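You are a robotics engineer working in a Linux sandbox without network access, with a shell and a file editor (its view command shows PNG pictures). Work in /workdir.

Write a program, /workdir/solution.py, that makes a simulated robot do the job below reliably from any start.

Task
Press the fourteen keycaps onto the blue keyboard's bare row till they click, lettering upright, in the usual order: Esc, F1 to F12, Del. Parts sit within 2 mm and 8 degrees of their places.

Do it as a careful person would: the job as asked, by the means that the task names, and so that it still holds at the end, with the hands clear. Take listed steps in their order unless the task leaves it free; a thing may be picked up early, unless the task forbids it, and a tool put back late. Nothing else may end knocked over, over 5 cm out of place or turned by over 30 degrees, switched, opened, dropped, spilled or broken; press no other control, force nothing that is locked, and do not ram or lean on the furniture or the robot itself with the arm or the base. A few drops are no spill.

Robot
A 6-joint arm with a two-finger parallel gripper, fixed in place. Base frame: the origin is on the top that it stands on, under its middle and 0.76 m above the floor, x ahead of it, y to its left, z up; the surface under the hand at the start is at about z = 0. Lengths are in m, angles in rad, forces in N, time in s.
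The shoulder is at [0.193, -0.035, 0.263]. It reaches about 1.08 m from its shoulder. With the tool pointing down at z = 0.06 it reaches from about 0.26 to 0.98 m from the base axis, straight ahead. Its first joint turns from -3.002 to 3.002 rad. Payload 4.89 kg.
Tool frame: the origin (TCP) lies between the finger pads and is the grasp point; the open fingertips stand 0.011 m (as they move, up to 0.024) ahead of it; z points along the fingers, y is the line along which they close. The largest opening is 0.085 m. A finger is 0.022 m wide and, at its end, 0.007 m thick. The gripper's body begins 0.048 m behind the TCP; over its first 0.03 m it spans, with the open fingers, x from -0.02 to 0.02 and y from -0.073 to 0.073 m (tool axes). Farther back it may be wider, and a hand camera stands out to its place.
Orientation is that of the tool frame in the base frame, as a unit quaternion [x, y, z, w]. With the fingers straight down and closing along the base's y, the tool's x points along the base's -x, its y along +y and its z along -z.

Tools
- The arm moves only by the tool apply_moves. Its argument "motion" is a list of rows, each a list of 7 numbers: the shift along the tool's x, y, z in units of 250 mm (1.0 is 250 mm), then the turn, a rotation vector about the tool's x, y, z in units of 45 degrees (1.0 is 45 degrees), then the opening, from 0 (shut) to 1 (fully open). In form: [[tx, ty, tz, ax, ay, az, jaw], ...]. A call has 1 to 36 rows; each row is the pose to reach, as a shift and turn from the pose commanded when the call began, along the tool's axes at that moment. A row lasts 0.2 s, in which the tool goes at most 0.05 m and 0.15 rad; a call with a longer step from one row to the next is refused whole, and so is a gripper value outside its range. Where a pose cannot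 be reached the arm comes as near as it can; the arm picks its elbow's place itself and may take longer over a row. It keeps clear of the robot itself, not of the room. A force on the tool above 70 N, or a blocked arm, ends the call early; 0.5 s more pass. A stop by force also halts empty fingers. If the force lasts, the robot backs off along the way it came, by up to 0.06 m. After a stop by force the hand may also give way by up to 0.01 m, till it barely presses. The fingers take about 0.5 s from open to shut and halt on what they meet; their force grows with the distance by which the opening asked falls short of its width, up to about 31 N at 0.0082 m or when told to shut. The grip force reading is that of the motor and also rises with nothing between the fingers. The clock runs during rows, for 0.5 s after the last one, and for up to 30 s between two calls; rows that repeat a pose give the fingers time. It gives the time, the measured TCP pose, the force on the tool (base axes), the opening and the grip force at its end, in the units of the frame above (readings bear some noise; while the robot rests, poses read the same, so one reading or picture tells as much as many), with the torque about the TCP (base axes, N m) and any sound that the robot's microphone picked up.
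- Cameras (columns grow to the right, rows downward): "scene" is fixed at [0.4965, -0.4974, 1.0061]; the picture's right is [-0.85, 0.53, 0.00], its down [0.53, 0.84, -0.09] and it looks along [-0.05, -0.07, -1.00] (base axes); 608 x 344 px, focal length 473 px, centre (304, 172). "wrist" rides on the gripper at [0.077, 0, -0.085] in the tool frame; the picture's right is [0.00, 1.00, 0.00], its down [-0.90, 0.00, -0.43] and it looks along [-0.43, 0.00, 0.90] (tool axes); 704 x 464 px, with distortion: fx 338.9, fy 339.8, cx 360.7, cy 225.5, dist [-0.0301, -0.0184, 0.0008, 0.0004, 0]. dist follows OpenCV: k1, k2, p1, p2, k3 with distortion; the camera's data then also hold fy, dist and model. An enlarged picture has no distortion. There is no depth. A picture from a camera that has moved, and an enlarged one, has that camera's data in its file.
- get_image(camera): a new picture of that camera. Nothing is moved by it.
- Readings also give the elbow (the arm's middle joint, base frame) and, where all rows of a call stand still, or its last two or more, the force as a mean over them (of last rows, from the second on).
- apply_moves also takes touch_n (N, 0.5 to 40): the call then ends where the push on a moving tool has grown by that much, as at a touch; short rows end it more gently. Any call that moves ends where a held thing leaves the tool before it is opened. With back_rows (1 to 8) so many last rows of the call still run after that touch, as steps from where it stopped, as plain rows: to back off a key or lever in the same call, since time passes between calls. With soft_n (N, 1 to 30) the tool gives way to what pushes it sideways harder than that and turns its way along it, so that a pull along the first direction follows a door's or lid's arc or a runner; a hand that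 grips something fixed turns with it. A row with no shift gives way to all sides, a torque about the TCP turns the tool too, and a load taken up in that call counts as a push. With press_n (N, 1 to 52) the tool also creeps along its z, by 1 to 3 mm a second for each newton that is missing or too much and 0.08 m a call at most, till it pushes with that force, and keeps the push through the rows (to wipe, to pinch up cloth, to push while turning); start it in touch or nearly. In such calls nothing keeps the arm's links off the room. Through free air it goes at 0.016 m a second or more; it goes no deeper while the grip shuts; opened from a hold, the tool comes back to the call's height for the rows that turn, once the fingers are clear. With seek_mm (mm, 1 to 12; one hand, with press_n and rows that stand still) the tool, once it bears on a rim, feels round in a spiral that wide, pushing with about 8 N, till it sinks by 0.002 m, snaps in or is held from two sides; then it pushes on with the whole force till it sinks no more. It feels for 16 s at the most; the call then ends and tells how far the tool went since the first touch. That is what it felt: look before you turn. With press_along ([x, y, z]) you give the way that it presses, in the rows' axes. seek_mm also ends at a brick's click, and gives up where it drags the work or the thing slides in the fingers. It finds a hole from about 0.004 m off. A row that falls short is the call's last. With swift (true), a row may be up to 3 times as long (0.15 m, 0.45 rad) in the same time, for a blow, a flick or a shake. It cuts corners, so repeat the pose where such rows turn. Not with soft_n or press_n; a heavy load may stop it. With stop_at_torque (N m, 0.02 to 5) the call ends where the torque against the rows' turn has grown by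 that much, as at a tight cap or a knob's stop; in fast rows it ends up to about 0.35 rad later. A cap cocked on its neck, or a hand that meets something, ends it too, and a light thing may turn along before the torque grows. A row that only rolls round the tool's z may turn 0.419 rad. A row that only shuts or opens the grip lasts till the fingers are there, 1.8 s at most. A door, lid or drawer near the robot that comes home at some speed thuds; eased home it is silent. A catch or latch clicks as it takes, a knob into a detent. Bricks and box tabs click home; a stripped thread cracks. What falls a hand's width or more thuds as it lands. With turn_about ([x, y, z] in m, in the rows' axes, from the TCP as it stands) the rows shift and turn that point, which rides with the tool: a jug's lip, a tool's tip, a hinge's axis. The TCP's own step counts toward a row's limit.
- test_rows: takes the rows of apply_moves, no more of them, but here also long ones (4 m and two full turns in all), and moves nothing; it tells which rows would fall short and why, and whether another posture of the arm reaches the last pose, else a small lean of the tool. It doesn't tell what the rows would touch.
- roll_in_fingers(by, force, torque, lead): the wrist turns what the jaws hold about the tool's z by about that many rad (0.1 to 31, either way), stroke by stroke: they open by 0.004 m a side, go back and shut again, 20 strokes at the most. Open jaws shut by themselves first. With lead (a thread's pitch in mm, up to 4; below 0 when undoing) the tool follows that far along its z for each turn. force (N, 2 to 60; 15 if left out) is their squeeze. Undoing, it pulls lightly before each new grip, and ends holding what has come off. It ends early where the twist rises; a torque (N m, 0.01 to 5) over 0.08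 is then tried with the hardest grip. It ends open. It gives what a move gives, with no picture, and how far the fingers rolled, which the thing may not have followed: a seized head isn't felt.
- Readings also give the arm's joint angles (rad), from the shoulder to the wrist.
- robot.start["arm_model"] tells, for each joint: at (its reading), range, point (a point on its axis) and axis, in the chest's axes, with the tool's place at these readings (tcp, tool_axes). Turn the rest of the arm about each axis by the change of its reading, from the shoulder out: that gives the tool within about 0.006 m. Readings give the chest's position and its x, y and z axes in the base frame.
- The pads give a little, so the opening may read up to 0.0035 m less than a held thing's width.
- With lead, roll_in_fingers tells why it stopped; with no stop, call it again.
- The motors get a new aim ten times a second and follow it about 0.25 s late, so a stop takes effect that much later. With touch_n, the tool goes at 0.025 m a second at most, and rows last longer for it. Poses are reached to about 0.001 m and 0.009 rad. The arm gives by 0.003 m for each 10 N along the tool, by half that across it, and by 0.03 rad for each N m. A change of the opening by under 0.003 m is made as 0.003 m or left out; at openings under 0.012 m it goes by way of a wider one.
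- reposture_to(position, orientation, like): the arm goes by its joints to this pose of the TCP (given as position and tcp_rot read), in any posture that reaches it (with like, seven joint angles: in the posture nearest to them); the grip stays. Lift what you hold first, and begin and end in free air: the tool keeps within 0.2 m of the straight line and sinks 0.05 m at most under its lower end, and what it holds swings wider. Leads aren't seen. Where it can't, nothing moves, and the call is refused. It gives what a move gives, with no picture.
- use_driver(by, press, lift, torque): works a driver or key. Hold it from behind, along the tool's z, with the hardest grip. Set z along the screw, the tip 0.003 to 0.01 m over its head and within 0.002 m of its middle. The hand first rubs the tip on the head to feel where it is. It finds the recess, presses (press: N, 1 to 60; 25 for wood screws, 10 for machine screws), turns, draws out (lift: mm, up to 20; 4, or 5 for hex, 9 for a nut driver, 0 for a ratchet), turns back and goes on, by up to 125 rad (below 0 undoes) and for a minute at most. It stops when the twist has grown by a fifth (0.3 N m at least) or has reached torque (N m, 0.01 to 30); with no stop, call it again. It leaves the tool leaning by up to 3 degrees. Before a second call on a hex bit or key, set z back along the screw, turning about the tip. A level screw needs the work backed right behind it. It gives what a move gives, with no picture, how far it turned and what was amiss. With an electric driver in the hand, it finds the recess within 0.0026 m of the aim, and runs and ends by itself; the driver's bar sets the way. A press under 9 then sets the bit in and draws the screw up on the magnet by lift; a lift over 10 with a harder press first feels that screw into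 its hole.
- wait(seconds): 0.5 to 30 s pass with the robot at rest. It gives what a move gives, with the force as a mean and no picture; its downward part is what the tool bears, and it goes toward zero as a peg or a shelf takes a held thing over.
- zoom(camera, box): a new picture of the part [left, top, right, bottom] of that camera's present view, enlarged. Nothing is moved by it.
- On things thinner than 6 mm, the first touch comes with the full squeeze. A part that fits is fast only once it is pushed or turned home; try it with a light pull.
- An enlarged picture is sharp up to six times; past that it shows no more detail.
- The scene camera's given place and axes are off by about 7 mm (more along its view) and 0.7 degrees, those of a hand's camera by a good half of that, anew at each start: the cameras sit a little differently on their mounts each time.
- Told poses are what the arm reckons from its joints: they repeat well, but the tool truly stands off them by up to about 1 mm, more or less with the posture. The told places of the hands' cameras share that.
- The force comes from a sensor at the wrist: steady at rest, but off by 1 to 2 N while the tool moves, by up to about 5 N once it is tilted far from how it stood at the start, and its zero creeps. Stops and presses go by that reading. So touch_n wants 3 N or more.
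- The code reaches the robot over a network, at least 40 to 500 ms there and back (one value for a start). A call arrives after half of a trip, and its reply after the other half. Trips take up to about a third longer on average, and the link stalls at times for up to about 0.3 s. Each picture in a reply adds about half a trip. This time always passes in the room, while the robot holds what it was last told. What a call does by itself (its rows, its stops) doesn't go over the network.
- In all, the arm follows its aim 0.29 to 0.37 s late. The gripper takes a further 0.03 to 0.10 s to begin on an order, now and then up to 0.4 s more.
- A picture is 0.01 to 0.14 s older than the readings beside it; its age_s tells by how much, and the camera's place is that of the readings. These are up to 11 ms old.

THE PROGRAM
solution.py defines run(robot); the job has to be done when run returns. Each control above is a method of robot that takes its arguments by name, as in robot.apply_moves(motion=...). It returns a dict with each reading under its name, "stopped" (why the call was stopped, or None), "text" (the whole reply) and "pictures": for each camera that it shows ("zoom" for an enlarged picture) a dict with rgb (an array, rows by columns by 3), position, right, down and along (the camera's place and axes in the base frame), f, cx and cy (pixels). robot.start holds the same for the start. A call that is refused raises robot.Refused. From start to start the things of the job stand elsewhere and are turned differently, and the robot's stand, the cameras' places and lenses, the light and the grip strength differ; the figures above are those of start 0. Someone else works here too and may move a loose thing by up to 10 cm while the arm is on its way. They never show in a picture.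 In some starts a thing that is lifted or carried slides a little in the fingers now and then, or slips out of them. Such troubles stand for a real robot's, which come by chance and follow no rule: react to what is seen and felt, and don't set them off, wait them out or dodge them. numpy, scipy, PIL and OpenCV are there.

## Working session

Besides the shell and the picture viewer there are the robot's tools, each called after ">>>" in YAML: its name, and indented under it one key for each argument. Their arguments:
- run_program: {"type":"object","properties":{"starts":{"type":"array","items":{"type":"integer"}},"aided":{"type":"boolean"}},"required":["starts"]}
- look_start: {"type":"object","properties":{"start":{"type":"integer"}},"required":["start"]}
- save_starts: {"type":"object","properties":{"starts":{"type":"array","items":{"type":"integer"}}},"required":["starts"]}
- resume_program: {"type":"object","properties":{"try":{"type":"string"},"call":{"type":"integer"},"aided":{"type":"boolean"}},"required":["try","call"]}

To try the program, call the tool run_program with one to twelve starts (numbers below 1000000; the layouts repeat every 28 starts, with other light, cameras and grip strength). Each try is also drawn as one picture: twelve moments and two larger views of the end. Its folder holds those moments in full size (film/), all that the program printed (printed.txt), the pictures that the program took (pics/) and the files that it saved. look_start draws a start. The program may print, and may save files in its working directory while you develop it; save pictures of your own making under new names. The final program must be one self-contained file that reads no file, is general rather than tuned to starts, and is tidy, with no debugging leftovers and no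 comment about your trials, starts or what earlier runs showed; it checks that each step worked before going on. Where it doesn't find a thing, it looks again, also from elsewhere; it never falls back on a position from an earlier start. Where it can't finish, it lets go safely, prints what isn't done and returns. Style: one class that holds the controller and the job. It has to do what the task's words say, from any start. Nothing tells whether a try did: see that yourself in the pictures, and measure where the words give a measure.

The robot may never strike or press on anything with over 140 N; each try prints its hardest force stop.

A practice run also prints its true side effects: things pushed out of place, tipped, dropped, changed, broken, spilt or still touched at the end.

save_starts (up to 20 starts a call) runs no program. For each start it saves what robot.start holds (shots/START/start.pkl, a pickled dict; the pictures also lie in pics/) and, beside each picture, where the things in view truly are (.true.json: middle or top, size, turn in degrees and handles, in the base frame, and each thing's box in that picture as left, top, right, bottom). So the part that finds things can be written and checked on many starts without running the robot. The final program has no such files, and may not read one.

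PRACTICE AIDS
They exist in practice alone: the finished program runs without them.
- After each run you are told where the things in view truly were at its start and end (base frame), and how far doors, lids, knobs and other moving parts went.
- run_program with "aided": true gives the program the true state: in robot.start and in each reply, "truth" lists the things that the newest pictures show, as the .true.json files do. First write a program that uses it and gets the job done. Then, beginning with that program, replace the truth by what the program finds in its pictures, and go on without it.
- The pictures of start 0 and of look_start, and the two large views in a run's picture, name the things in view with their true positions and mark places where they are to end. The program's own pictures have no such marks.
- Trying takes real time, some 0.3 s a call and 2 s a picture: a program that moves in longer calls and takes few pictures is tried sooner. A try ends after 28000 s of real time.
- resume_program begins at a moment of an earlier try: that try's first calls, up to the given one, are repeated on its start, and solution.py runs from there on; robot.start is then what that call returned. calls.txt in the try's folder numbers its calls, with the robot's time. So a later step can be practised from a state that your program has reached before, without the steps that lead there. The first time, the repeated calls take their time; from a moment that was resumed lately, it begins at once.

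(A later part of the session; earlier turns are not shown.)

View /workdir/dev/o.png

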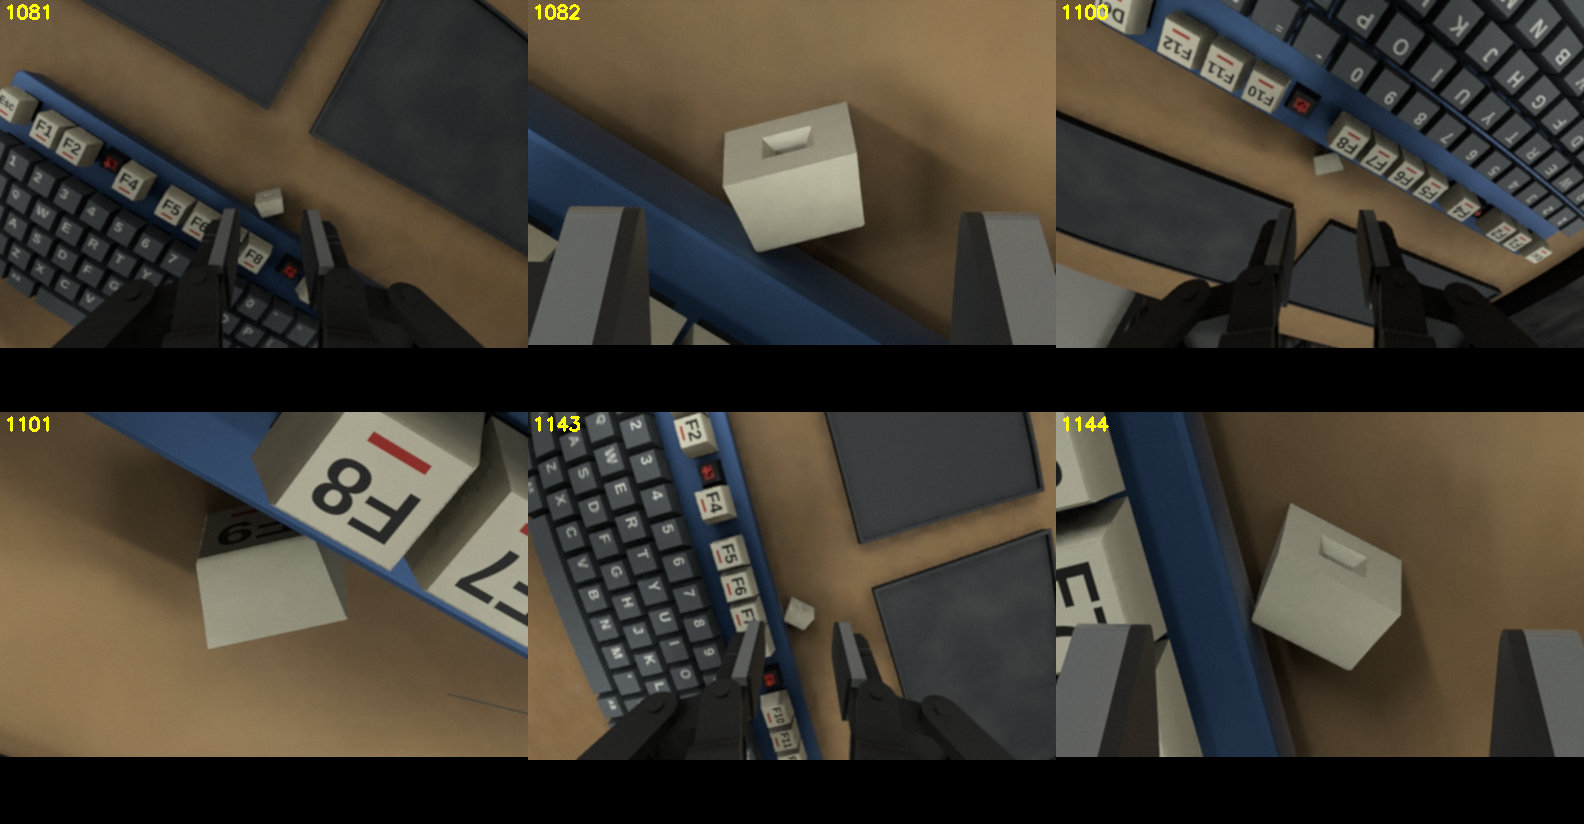

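```bash
cd /workdir; wc -l src/*.py; cat src/a_head.py
```

```text
  240 src/a_head.py
  236 src/b_vision.py
  713 src/c_job.py
 1189 total
"""Press the fourteen keycaps onto the bare row of the blue keyboard, from Esc to Del.

Poses are 4x4 matrices in the base frame, and most helpers take stacks of them. A cap's frame lies
in the middle of its foot, x along its lettering and z through its top. The row's frame lies in the
middle of the bare row, x from Esc to Del, at the level of a seated cap's foot.
"""
import base64
import itertools
import zlib
from collections import defaultdict
from types import SimpleNamespace

import cv2
import numpy as np
from numpy.linalg import inv, norm
from scipy import ndimage
from scipy.optimize import least_squares
from scipy.spatial.transform import Rotation

# The keyboard, its caps and their surroundings (m).
LABELS = ['Esc'] + [f'F{n}' for n in range(1, 13)] + ['Del']
TUMBLED = -1                                # stands for the number of a cap whose lettering faces away
SEATS = 0.01905 * np.array([-7.5, -6, -5, -4, -3, -1.5, -0.5, 0.5, 1.5, 3, 4, 5, 6, 7.5])
CASE = (-0.163, 0.163, -0.125, 0.019)       # left, right, front, back in the row's frame
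KEYS = (-0.153, 0.153, -0.117, -0.021)
ROW_HEIGHT, CASE_HEIGHT, KEYS_HEIGHT = 0.0243, 0.0183, 0.033
CAP_FOOT, CAP_TOP, CAP_HEIGHT = 0.0182, 0.0143, 0.0116
CORNERS = np.array([(x * side / 2, y * side / 2, z) for side, z in ((CAP_FOOT, 0), (CAP_TOP, CAP_HEIGHT))
                    for x, y in ((1, 1), (-1, 1), (-1, -1), (1, -1))])
TRAY_FLOOR, TRAY_RIM = 0.004, 0.007

# The desk stands in a corner, with a bench along its other side and a shelf over the back of that.
DESK_LENGTH = 0.88
BENCH_STEPS = [(0.0, 0.021), (0.03, 0.08), (0.11, 0.19)]    # beyond its edge, height kept free
SHELF_DEPTH, SHELF_HEIGHT = 0.24, 0.39

# The lettering of the caps: 14 patches of 44 x 44 cells with five shades of ink.
LETTER_CELL = 0.0003
LETTERS = np.frombuffer(zlib.decompress(base64.b64decode('''
@LETTERS@
''')), np.uint8).reshape(14, 44, 44).astype(np.float32) / 4
INKED = ndimage.binary_dilation(LETTERS.any(0), iterations=2)

# The arm and the hand (m, rad).
SHOULDER = np.array([0.06, 0.0, 0.263])
SIDE_STEP, UPPER_ARM, FOREARM, WRIST, HAND = 0.134, 0.425, 0.3922, 0.1, 0.2421
JOINT_LOW = np.array([-2.9, -0.75, -1.0, -1.1, 0.32, -3.055])
JOINT_HIGH = np.array([2.9, 1.9, 4.0, 4.7, 2.82, 3.055])
LEAST_SPAN, MOST_SPAN = 0.152, 0.815        # from the shoulder to the wrist
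STAND = np.array([                          # middles and half sizes of its plate, its mast and the arm's foot
    [(0, -0.041, 0.05), (0.155, 0.18, 0.06)], [(-0.09, -0.17, 0.5), (0.025, 0.025, 0.5)],
    [(0.06, 0, 0.2), (0.06, 0.06, 0.12)]])
FULL_OPENING, TIP, PAD_FLAT, PAD_CORNER = 0.085, 0.0244, 0.007, 0.004
HAND_BALLS = np.array(                      # x, y, z in the tool's frame, and radius
    [(0, side * y, z, 0.018) for side in (-1, 1) for y, z in ((.03, -.02), (.05, -.05), (.052, -.075))]
    + [(0, 0, -0.08, 0.035), (-0.042, 0, -0.1, 0.028), (0.082, 0, -0.099, 0.024)]
    + [(0, 0, z, 0.044) for z in (-0.12, -0.16, -0.2, -0.24, -0.275)])
ARM_RADII = [0.048] * 3 + [0.065] * 4 + [0.058] * 3 + [0.052] * 3   # wrist, forearm's ends, upper arm, forearm

# How the job is done (m, N).
GRIP_HEIGHT = 0.004         # of the fingertips over the foot of a held cap
OPEN, RELEASE = 0.027, 0.024
HOVER = 0.05
TOUCH, HARDEST_PUSH = 4.0, 50.0
LEGIBLE, SURE = 0.85, 0.95   # scores of a reading
FINGER_LINE = 255           # the fingers show below this line of the wrist camera's picture
MAP_CELL, MAP_HALF = 0.002, 1.4
UP = np.array([0.0, 0.0, 1.0])


# ---------------------------------------------------------------------------------- geometry

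def pose(position=(0, 0, 0), turn=(0, 0, 0)):
    """The poses with these positions and rotation vectors."""
    position, turn = np.broadcast_arrays(np.array(position, float), np.array(turn, float))
    result = np.zeros(position.shape[:-1] + (4, 4))
    matrices = Rotation.from_rotvec(turn.reshape(-1, 3).copy()).as_matrix()
    result[..., :3, :3] = matrices.reshape(position.shape + (3,))
    result[..., :3, 3] = position
    result[..., 3, 3] = 1
    return result


def spin(angle, axis=UP):
    return pose(turn=np.multiply.outer(angle, axis))


def lifted(poses, height):
    return pose(np.multiply.outer(height, UP)) @ poses


def turn_of(poses):
    return Rotation.from_matrix(poses[..., :3, :3]).as_rotvec()


def place_of(poses):
    return poses[..., :3, 3]


def apply(poses, points):
    return np.asarray(points) @ poses[..., :3, :3].swapaxes(-1, -2) + poses[..., None, :3, 3]


def gap(first, second):
    """The distance and the angle between poses."""
    step = inv(first) @ second
    return norm(place_of(step), axis=-1), norm(turn_of(step), axis=-1)


def between(first, second, shares):
    step = inv(first) @ second
    return first @ pose(np.multiply.outer(shares, place_of(step)), np.multiply.outer(shares, turn_of(step)))


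def unit(vectors):
    return vectors / np.maximum(norm(vectors, axis=-1, keepdims=True), 1e-9)


def dot(first, second):
    return (first * second).sum(-1)


def ring(count):
    angles = np.arange(count) * 2 * np.pi / count
    return np.c_[np.cos(angles), np.sin(angles), np.zeros(count)]


def lattice(count, cell):
    """A square of points round the origin, laid out as a picture seen from above."""
    x, y = np.meshgrid(*[(np.arange(count) - (count - 1) / 2) * cell] * 2)
    return np.stack([x, -y, 0 * x], -1)


def within(points, box, margin=0.0):
    x, y = points[..., 0], points[..., 1]
    return (x > box[0] - margin) & (x < box[1] + margin) & (y > box[2] - margin) & (y < box[3] + margin)


# ---------------------------------------------------------------------------------- the arm

def arm_for(tools):
    """Joint angles (elbow up), the middles of balls that fill the arm and its leeway to its limits (m)."""
    x, z = tools[..., :3, 0], tools[..., :3, 2]
    last = place_of(tools) - HAND * z - SHOULDER
    radius = np.maximum(norm(last[..., :2], axis=-1), SIDE_STEP)
    base = np.arctan2(last[..., 1], last[..., 0]) - np.arcsin(SIDE_STEP / radius)
    ahead = np.stack([np.cos(base), np.sin(base), 0 * base], -1)
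    left = np.cross(UP, ahead)
    link = unit(np.cross(z, left))
    middle = last - WRIST * link
    out, high = dot(middle, ahead), middle[..., 2]
    cosine = (out ** 2 + high ** 2 - UPPER_ARM ** 2 - FOREARM ** 2) / (2 * UPPER_ARM * FOREARM)
    elbow = np.arccos(np.clip(cosine, -1, 1))
    upper = np.arctan2(out, high) - np.arctan2(FOREARM * np.sin(elbow), UPPER_ARM + FOREARM * np.cos(elbow))
    angles = np.stack([base, upper, elbow,
                       upper + elbow - np.arctan2(-link[..., 2], dot(link, ahead)),
                       np.arctan2(dot(z, np.cross(left, link)), dot(z, left)),
                       np.arctan2(dot(z, np.cross(x, link)), -dot(link, x))], -1)
    leeway = np.min([0.2 * np.minimum(angles - JOINT_LOW, JOINT_HIGH - angles).min(-1), radius - SIDE_STEP - 0.02,
                     np.hypot(out, np.maximum(high, 0)) - LEAST_SPAN, MOST_SPAN - np.hypot(out, high)], 0)
    bend = UPPER_ARM * (np.sin(upper)[..., None] * ahead + np.cos(upper)[..., None] * UP)
    end = middle - SIDE_STEP * left
    balls = ([middle - side * left for side in (-0.02, 0.03, 0.08, SIDE_STEP)]
             + [bend + side * left for side in (-0.02, 0.07, 0.16)]
             + [share * bend + SIDE_STEP * left for share in (0.3, 0.5, 0.75)]
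             + [bend + share * (end - bend) for share in (0.25, 0.5, 0.75)])
    return angles, SHOULDER + np.stack(balls, -2), leeway


def strain(tools):
    """What it costs to work so near to the arm's limits."""
    return 1.3 * (1 - np.sqrt(np.clip(arm_for(tools)[2] / 0.03, 0, 1)))


def tool_for(angles):
    """The tool's poses at these joint angles."""
    base, upper, elbow, pitch, lean, roll = np.moveaxis(angles, -1, 0)
    y_axis = (0, 1, 0)
    return (pose(SHOULDER) @ spin(base) @ pose((0, SIDE_STEP, 0)) @ spin(upper, y_axis)
            @ pose(UP * UPPER_ARM) @ spin(elbow, y_axis) @ pose(UP * FOREARM) @ spin(-pitch, y_axis)
            @ pose((WRIST, 0, 0)) @ spin(-lean - np.pi / 2, (1, 0, 0)) @ spin(roll + np.pi) @ pose(UP * HAND))


def finger_points(opening):
    """Points on the outline of the fingers' lower ends, in the tool's frame."""
    pad = [(x, thick, TIP - back) for thick in (0.0005, 0.004, 0.0075)
           for x, back in ((0, 0), (.0035, 0), (.007, 0), (.01, .0012), (.011, .004), (.011, .012))]
    link = [(x, thick, TIP - back) for x in (0, 0.0075) for thick, back in ((.011, .007), (.014, .01), (.017, .024))]
    points = np.array(pad + link) + (0, opening / 2, 0)
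    return np.vstack([points * (x, y, 1) for x in (-1, 1) for y in (-1, 1)])


def leaning(lean, pivot):
    """Poses in which the pads' ends just touch a face (z into it), their point `pivot` over its middle."""
    height = PAD_CORNER + (PAD_FLAT - abs(pivot)) * abs(np.sin(lean))
    return (pose(np.outer(-height, UP)) @ spin(lean, (0, 1, 0))
            @ pose(np.c_[-pivot, 0 * pivot, np.full_like(pivot, PAD_CORNER - TIP)]))


def pushes_on(cap):
    """The poses in which the shut fingers bear on the middle of a cap's top, and how awkward each is."""
    turn, lean = np.array(list(itertools.product(
        np.arange(16) * np.pi / 8, np.radians([0, -15, 15, -25, 25, -35, 35, 45, 55])))).T
    top = cap @ pose(UP * CAP_HEIGHT) @ spin(turn) @ spin(np.pi, (0, 1, 0))
    return top @ leaning(lean, -PAD_FLAT * np.sign(lean)), 0.2 * (lean != 0) + (lean / 0.7) ** 2


def grips_on(cap):
    """The ways to take a cap by two opposite sides.

    The hand may lean about its closing line, and that line may be askew to the sides, as the cap
    turns into line when the fingers shut. Gives the tool's poses, the cap's pose in the tool once
    it is held, the openings needed and how awkward each grip is.
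    """
    quarter, lean, skew = np.array(list(itertools.product(
        np.arange(4) * np.pi / 2, np.radians(np.arange(-10, 56, 5)), np.radians([0, -15, 15, -28, 28])))).T
    across = (cap @ spin(quarter))[:, :3, 1]
    down = unit(across * across[:, 2:] - UP)
    square = pose(apply(cap, [UP * CAP_HEIGHT / 2]).repeat(len(lean), 0))
    square[:, :3, :3] = np.stack([np.cross(across, down), across, down], -1)
    hand = pose(UP * (CAP_HEIGHT / 2 - GRIP_HEIGHT)) @ leaning(lean, -PAD_FLAT * np.clip(lean / 0.45, -1, 1))
    held = inv(square @ hand) @ cap
    usable = abs(across[:, 2]) < 0.55
    slant = abs(lean_of(held) - 0.15) / 0.6
    cost = slant * np.minimum(slant, 1.4) + 3.5 * (skew != 0) + 4 * abs(skew) + 4 * abs(across[:, 2])
    return SimpleNamespace(tool=(square @ spin(skew) @ hand)[usable], held=held[usable],
                           opening=(OPEN + 0.012 * abs(skew))[usable], cost=cost[usable])


def lean_of(held):
    """How far the hand leans against a cap that is held so; above zero its camera is over the cap."""
    return np.arctan2(held[..., 0, 2], -held[..., 2, 2])


def tip_height(held):
    """How far the pads end above the foot of a cap that is held so."""
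    corners = [(x, 0, TIP - PAD_CORNER) for x in (-PAD_FLAT, PAD_FLAT)]
    return apply(inv(held), corners)[..., 2].min(-1) - PAD_CORNER
```

```bash
cd /workdir; cat src/b_vision.py
```

```text
# ---------------------------------------------------------------------------------- pictures

def view_of(picture, mount=np.eye(4)):
    """A picture with its camera, whose told pose is corrected by `mount`."""
    axes = Rotation.from_matrix(np.column_stack([picture[key] for key in ('right', 'down', 'along')]))
    told = pose(picture['position'], axes.as_rotvec())
    lens = np.array([[picture['f'], 0, picture['cx'] - 0.5],
                     [0, picture.get('fy', picture['f']), picture['cy'] - 0.5], [0, 0, 1]])
    return SimpleNamespace(image=np.asarray(picture['rgb'], np.float32), told=told, pose=told @ mount,
                           lens=lens, distortion=np.array(picture.get('dist', np.zeros(5)), float))


def project(view, points):
    local = apply(inv(view.pose), points)
    x, y = np.moveaxis(local[..., :2] / np.maximum(local[..., 2:], 1e-3), -1, 0)
    k1, k2, p1, p2, k3 = view.distortion
    square = np.minimum(x * x + y * y, 2.0)
    gain = 1 + square * (k1 + square * (k2 + square * k3))
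    bent = np.stack([x * gain + 2 * p1 * x * y + p2 * (square + 2 * x * x),
                     y * gain + 2 * p2 * x * y + p1 * (square + 2 * y * y)], -1)
    return bent * view.lens.diagonal()[:2] + view.lens[:2, 2]


def on_level(view, pixels, level):
    """Where the lines of sight through these pixels meet a level plane."""
    if len(pixels) == 0:
        return np.zeros((0, 3))
    flat = cv2.undistortPoints(np.array(pixels, float)[:, None], view.lens, view.distortion)[:, 0]
    rays = np.c_[flat, np.ones(len(flat))] @ view.pose[:3, :3].T
    return place_of(view.pose) + rays * (level - view.pose[2, 3]) / np.minimum(rays[:, 2:], -1e-3)


def sample(view, image, points):
    """The values of an image of this view at a lattice of points; zero outside the picture."""
    pixels = project(view, points).astype(np.float32)
    values = cv2.remap(np.asarray(image, np.float32), pixels.reshape(-1, *pixels.shape[-2:]), None, cv2.INTER_LINEAR)
    return values.reshape(pixels.shape[:-1] + image.shape[2:])


def pixels_per_metre(view, point):
    return view.lens[0, 0] / max(apply(inv(view.pose), [point])[0, 2], 0.05)


def channels(view, blur=0.8):
    return np.moveaxis(cv2.GaussianBlur(view.image, (0, 0), blur) + 4, -1, 0)


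def blobs(view, mask, level, least, most):
    """The pixel centres of the mask's patches that lie whole in the picture and have such areas (m2)."""
    _, _, stats, centres = cv2.connectedComponentsWithStats(mask.astype(np.uint8))
    whole = (stats[:, :2] > 0).all(1) & (stats[:, :2] + stats[:, 2:4] < mask.shape[::-1]).all(1)
    whole &= stats[:, 4] > 8
    areas = stats[whole, 4] / [pixels_per_metre(view, p) ** 2 for p in on_level(view, centres[whole], level)]
    return centres[whole][(areas > least) & (areas < most)]


def warmth_of(view):
    """How far each pixel tends to red rather than blue, and how bright it is."""
    red, green, blue = channels(view)
    return np.log(red / blue), green


def largest_part(mask):
    parts, _ = ndimage.label(ndimage.binary_opening(mask, iterations=2))
    return parts == 1 + np.bincount(parts.ravel(), minlength=2)[1:].argmax()


def find_desk(view):
    """The wooden desk in a picture of the room, or None.

    It stands lengthwise between a light wall and a dark bench. Gives a frame with y from the wall
    toward the bench and x toward the open end, and the box that the desk fills in that frame.
    """
    red, green, blue = channels(view)
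    warmth, _ = warmth_of(view)
    brown = (red > 1.06 * green) & (red < 1.6 * green) & (red > 45)
    wood = largest_part(brown & (warmth > np.median(warmth) + 0.25))
    if wood.sum() < 3000:
        return None
    grey = np.median(warmth[~wood])
    wood = largest_part(brown & (warmth > grey + 0.65 * (np.median(warmth[wood]) - grey)))
    outline = np.argwhere(wood & ~ndimage.binary_erosion(wood))[:, ::-1]
    inner = ((outline > 2) & (outline < np.array(wood.shape[::-1]) - 3)).all(1)
    rim, outward = on_level(view, outline, 0), ring(720)
    depth = outward @ rim.T
    extent = np.quantile(depth, 0.98, axis=1)
    on_side = np.exp(-((depth - extent[:, None]) / 0.006) ** 2) * inner
    length = on_side.sum(1)
    wall = np.argmax(np.sqrt(length * np.roll(length, 360)) / (extent + np.roll(extent, 360)) ** 2)
    if length[wall] < 25:
        return None
    lightness = (sample(view, green, rim + 0.025 * outward[:, None]) * on_side).sum(1) / (length + 1)
    wall = max(wall, wall - 360, key=lambda side: lightness[side])
    wall, front, bench = (wall + np.array([0, 180, 360])) % 720
    return spin(front * np.pi / 360), np.array([extent[front] - DESK_LENGTH, extent[front], -extent[wall], extent[bench]])


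def find_keyboard(view, around, reach):
    """The row's rough pose by the keyboard's blue case and grey keys, searched round a point, or None."""
    red, green, blue = channels(view)
    cell, size = 0.004, 111
    points = around + lattice(2 * int(reach / cell) + size, cell)
    colours = np.dstack([(blue > 1.15 * green) & (blue > 1.35 * red), red < 1.4 * blue])
    seen = sample(view, colours, points - UP * (ROW_HEIGHT - CASE_HEIGHT))
    best, found = 0.45, None
    for turned in spin(np.radians(np.arange(0, 360, 3))):
        local = apply(inv(turned), lattice(size, cell))
        keys = within(local, KEYS)
        case = within(local, CASE) & ~keys
        rest = within(local, CASE, 0.02) & ~case
        model = np.dstack([case / case.sum() - rest / rest.sum(), 0.35 * keys / keys.sum()])
        scores = cv2.matchTemplate(seen, model.astype(np.float32), cv2.TM_CCORR)
        _, score, _, (column, line) = cv2.minMaxLoc(scores)
        if score > best:
            best, found = score, pose(points[line + size // 2, column + size // 2]) @ turned
    return found


def find_stems(view, level):
    """The pixels of the red stems of bare switches."""
    red, green, blue = channels(view, 0.6)
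    redness = np.minimum(red - green, red - 2 * green + blue) / (red + 15)
    return blobs(view, ndimage.binary_fill_holes(redness > 0.22), level, 20e-6, 110e-6)


def match_stems(view, row, bare):
    """Pairs the stems in view with the bare seats of a row that is known roughly.

    Gives the row that fits them best, the seats' numbers and the stems' pixels.
    """
    pixels = find_stems(view, row[2, 3])
    pixels = pixels[(pixels[:, 1] < FINGER_LINE) | (abs(pixels[:, 0] - view.lens[0, 2]) > 130)]
    best, pairs = 0.5, (row, np.zeros(0, int), np.zeros((0, 2)))
    for rise, angle in itertools.product(np.linspace(-0.03, 0.03, 13), np.linspace(-0.08, 0.08, 11)):
        trial = lifted(row, rise) @ spin(angle)
        local = apply(inv(trial), on_level(view, pixels, trial[2, 3]))
        offsets = (local[:, 0] + 1j * local[:, 1])[:, None] - SEATS[bare]
        for shift in offsets[abs(offsets) < 0.035]:
            misses = abs(offsets - shift)
            score = np.maximum(1 - (misses.min(0) / 0.005) ** 2, 0).sum() - 10 * abs(shift) - 10 * abs(rise) - abs(angle)
            if score > best:
                hit = misses.min(0) < 0.004
                best = score
                pairs = trial @ pose((shift.real, shift.imag, 0)), np.array(bare)[hit], pixels[misses.argmin(0)[hit]]
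    return pairs


def ink_of(view, point):
    """How much darker than their surroundings the thin strokes in a picture are."""
    scale = pixels_per_metre(view, point)
    green = cv2.GaussianBlur(view.image[..., 1], (0, 0), max(0.7, 0.0001 * scale)) + 4
    brush = cv2.getStructuringElement(cv2.MORPH_ELLIPSE, (2 * round(0.0013 * scale) + 1,) * 2)
    return 1 - green / cv2.morphologyEx(green, cv2.MORPH_CLOSE, brush)


def standard(patches, blur):
    patches = ndimage.gaussian_filter(patches * INKED, blur, axes=(-2, -1)).reshape(*patches.shape[:-2], -1)
    patches = patches - patches.mean(-1, keepdims=True)
    return patches / np.maximum(patches.std(-1, keepdims=True), 0.05)


def align_lettering(view, ink, cap, number, slack):
    """Refines a cap's pose by its lettering; `slack` is how far it may tilt about its x and y."""
    nudge = np.array([1e-4, 1e-4, 4e-4, 0.02, 0.02, 0.02])
    trials = pose(*np.split(np.vstack([np.zeros(6), np.diag(nudge)]), 2, axis=1))
    firmness = (nudge / [0.02, 0.02, 0.01, *slack, 1.0]) ** 2
    top, grid = cap @ pose(UP * CAP_HEIGHT), lattice(44, LETTER_CELL).reshape(-1, 3)
    moved = np.zeros(6)
    for blur in (2.0, 2.0, 2.0, 1.3, 1.3, 1.3, 0.8, 0.8, 0.8, 0.8):
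        wanted = standard(LETTERS[number], blur)
        seen = standard(sample(view, ink, apply(top @ trials, grid).reshape(-1, 44, 44, 3)), blur)
        slope = seen[1:] - seen[0]
        step = np.linalg.solve(0.1 * slope @ slope.T + np.diag(firmness),
                               0.1 * slope @ (wanted - seen[0]) - firmness * moved)
        step /= max(1, abs(step).max() / 10)
        moved += step
        top = top @ pose(*np.split(step * nudge, 2))
    return SimpleNamespace(number=number, pose=top @ pose(-UP * CAP_HEIGHT), score=(wanted * seen[0]).mean())


def drawn_to(view, cap, height):
    """A reading is least sure along the line of sight: draws it toward a likely height of the cap's foot."""
    ray = apply(cap, [UP * CAP_HEIGHT])[0] - place_of(view.pose)
    miss = height - cap[2, 3]
    return pose(0.7 * miss * ray / ray[2]) @ cap if abs(miss) < 0.0035 else cap


def read_cap(view, guess, slack=(0.002, 0.002), turns=np.arange(36) * np.pi / 18, numbers=range(len(LABELS))):
    """The best reading of a cap that lies near `guess` and about as tilted: number, pose and score."""
    def coarse(patch):
        return cv2.GaussianBlur(cv2.resize(patch, None, fx=0.5, fy=0.5, interpolation=cv2.INTER_AREA), (0, 0), 0.7)

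    ink = ink_of(view, place_of(guess))
    small = {number: coarse(LETTERS[number])[1:-1] for number in numbers}
    grid = lattice(112, LETTER_CELL) + UP * CAP_HEIGHT
    peaks = []
    for frame in guess @ spin(turns):
        patch = coarse(sample(view, ink, apply(frame, grid)))
        patch[::2, ::2] += 0.05
        for number, letters in small.items():
            _, score, _, (column, line) = cv2.minMaxLoc(cv2.matchTemplate(patch, letters, cv2.TM_CCOEFF_NORMED))
            peaks.append((score, number, frame, 2 * LETTER_CELL * np.array([column - 17, 18 - line, 0])))
    _, number, frame, offset = max(peaks, key=lambda peak: peak[0])
    readings = [align_lettering(view, ink, frame @ pose(offset), number, slack)]
    seen = standard(sample(view, ink, apply(readings[0].pose, lattice(44, LETTER_CELL) + UP * CAP_HEIGHT)), 0.8)
    for rival in np.argsort(standard(LETTERS, 0.8) @ seen)[-4:]:
        if rival != number and rival in numbers:
            readings.append(align_lettering(view, ink, frame @ pose(offset), rival, slack))
    return max(readings, key=lambda reading: reading.score)



def read_tumbled(view, place):
    """The best fit of the pale face that a cap near a place turns up when it lies on its top or its side."""
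    grid, shape = lattice(96, 0.0005), lattice(50, 0.0005)
    pale = cv2.GaussianBlur(view.image.min(-1), (0, 0), 1.5) + 4
    pale = np.clip(pale / np.quantile(sample(view, pale, place + 0.35 * grid), 0.85), 0.55, 0.85)
    taper = np.arctan2((CAP_FOOT - CAP_TOP) / 2, CAP_HEIGHT)
    across, along = abs(shape[..., 1]), shape[..., 0]
    foot = np.maximum(across, abs(along))
    ways = [(np.pi, pose(turn=(0, np.pi, 0)), (foot < CAP_FOOT / 2) & (foot > 0.003), 18),
            (np.pi / 2 + taper, pose((-(CAP_FOOT + CAP_TOP) / 4, 0, CAP_HEIGHT / 2), (0, taper - np.pi / 2, 0)),
             (abs(along) < CAP_HEIGHT / 2) & (across < (CAP_FOOT + CAP_TOP) / 4 - along * np.tan(taper)), 72)]
    ray = place - place_of(view.pose)
    fits = []
    for (tilt, face, outline, turns), rise in itertools.product(ways, np.linspace(-0.008, 0.008, 9)):
        lying = spin(tilt, (0, 1, 0)) @ pose(-UP * CAP_HEIGHT / 2)
        for cap in pose(place + rise * ray / ray[2]) @ spin(np.arange(turns) * np.pi / 36) @ lying:
            patch = sample(view, pale, apply(cap @ face, grid))
            patch[::2, ::2] += 0.01
            scores = cv2.matchTemplate(patch, outline.astype(np.float32), cv2.TM_CCOEFF_NORMED)
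            _, score, _, (column, line) = cv2.minMaxLoc(scores)
            shift = pose(0.0005 * np.array([column - 23, 23 - line, 0]))
            fits.append(SimpleNamespace(number=TUMBLED, pose=cap @ face @ shift @ inv(face), score=score))
    return max(fits, key=lambda fit: fit.score)
```

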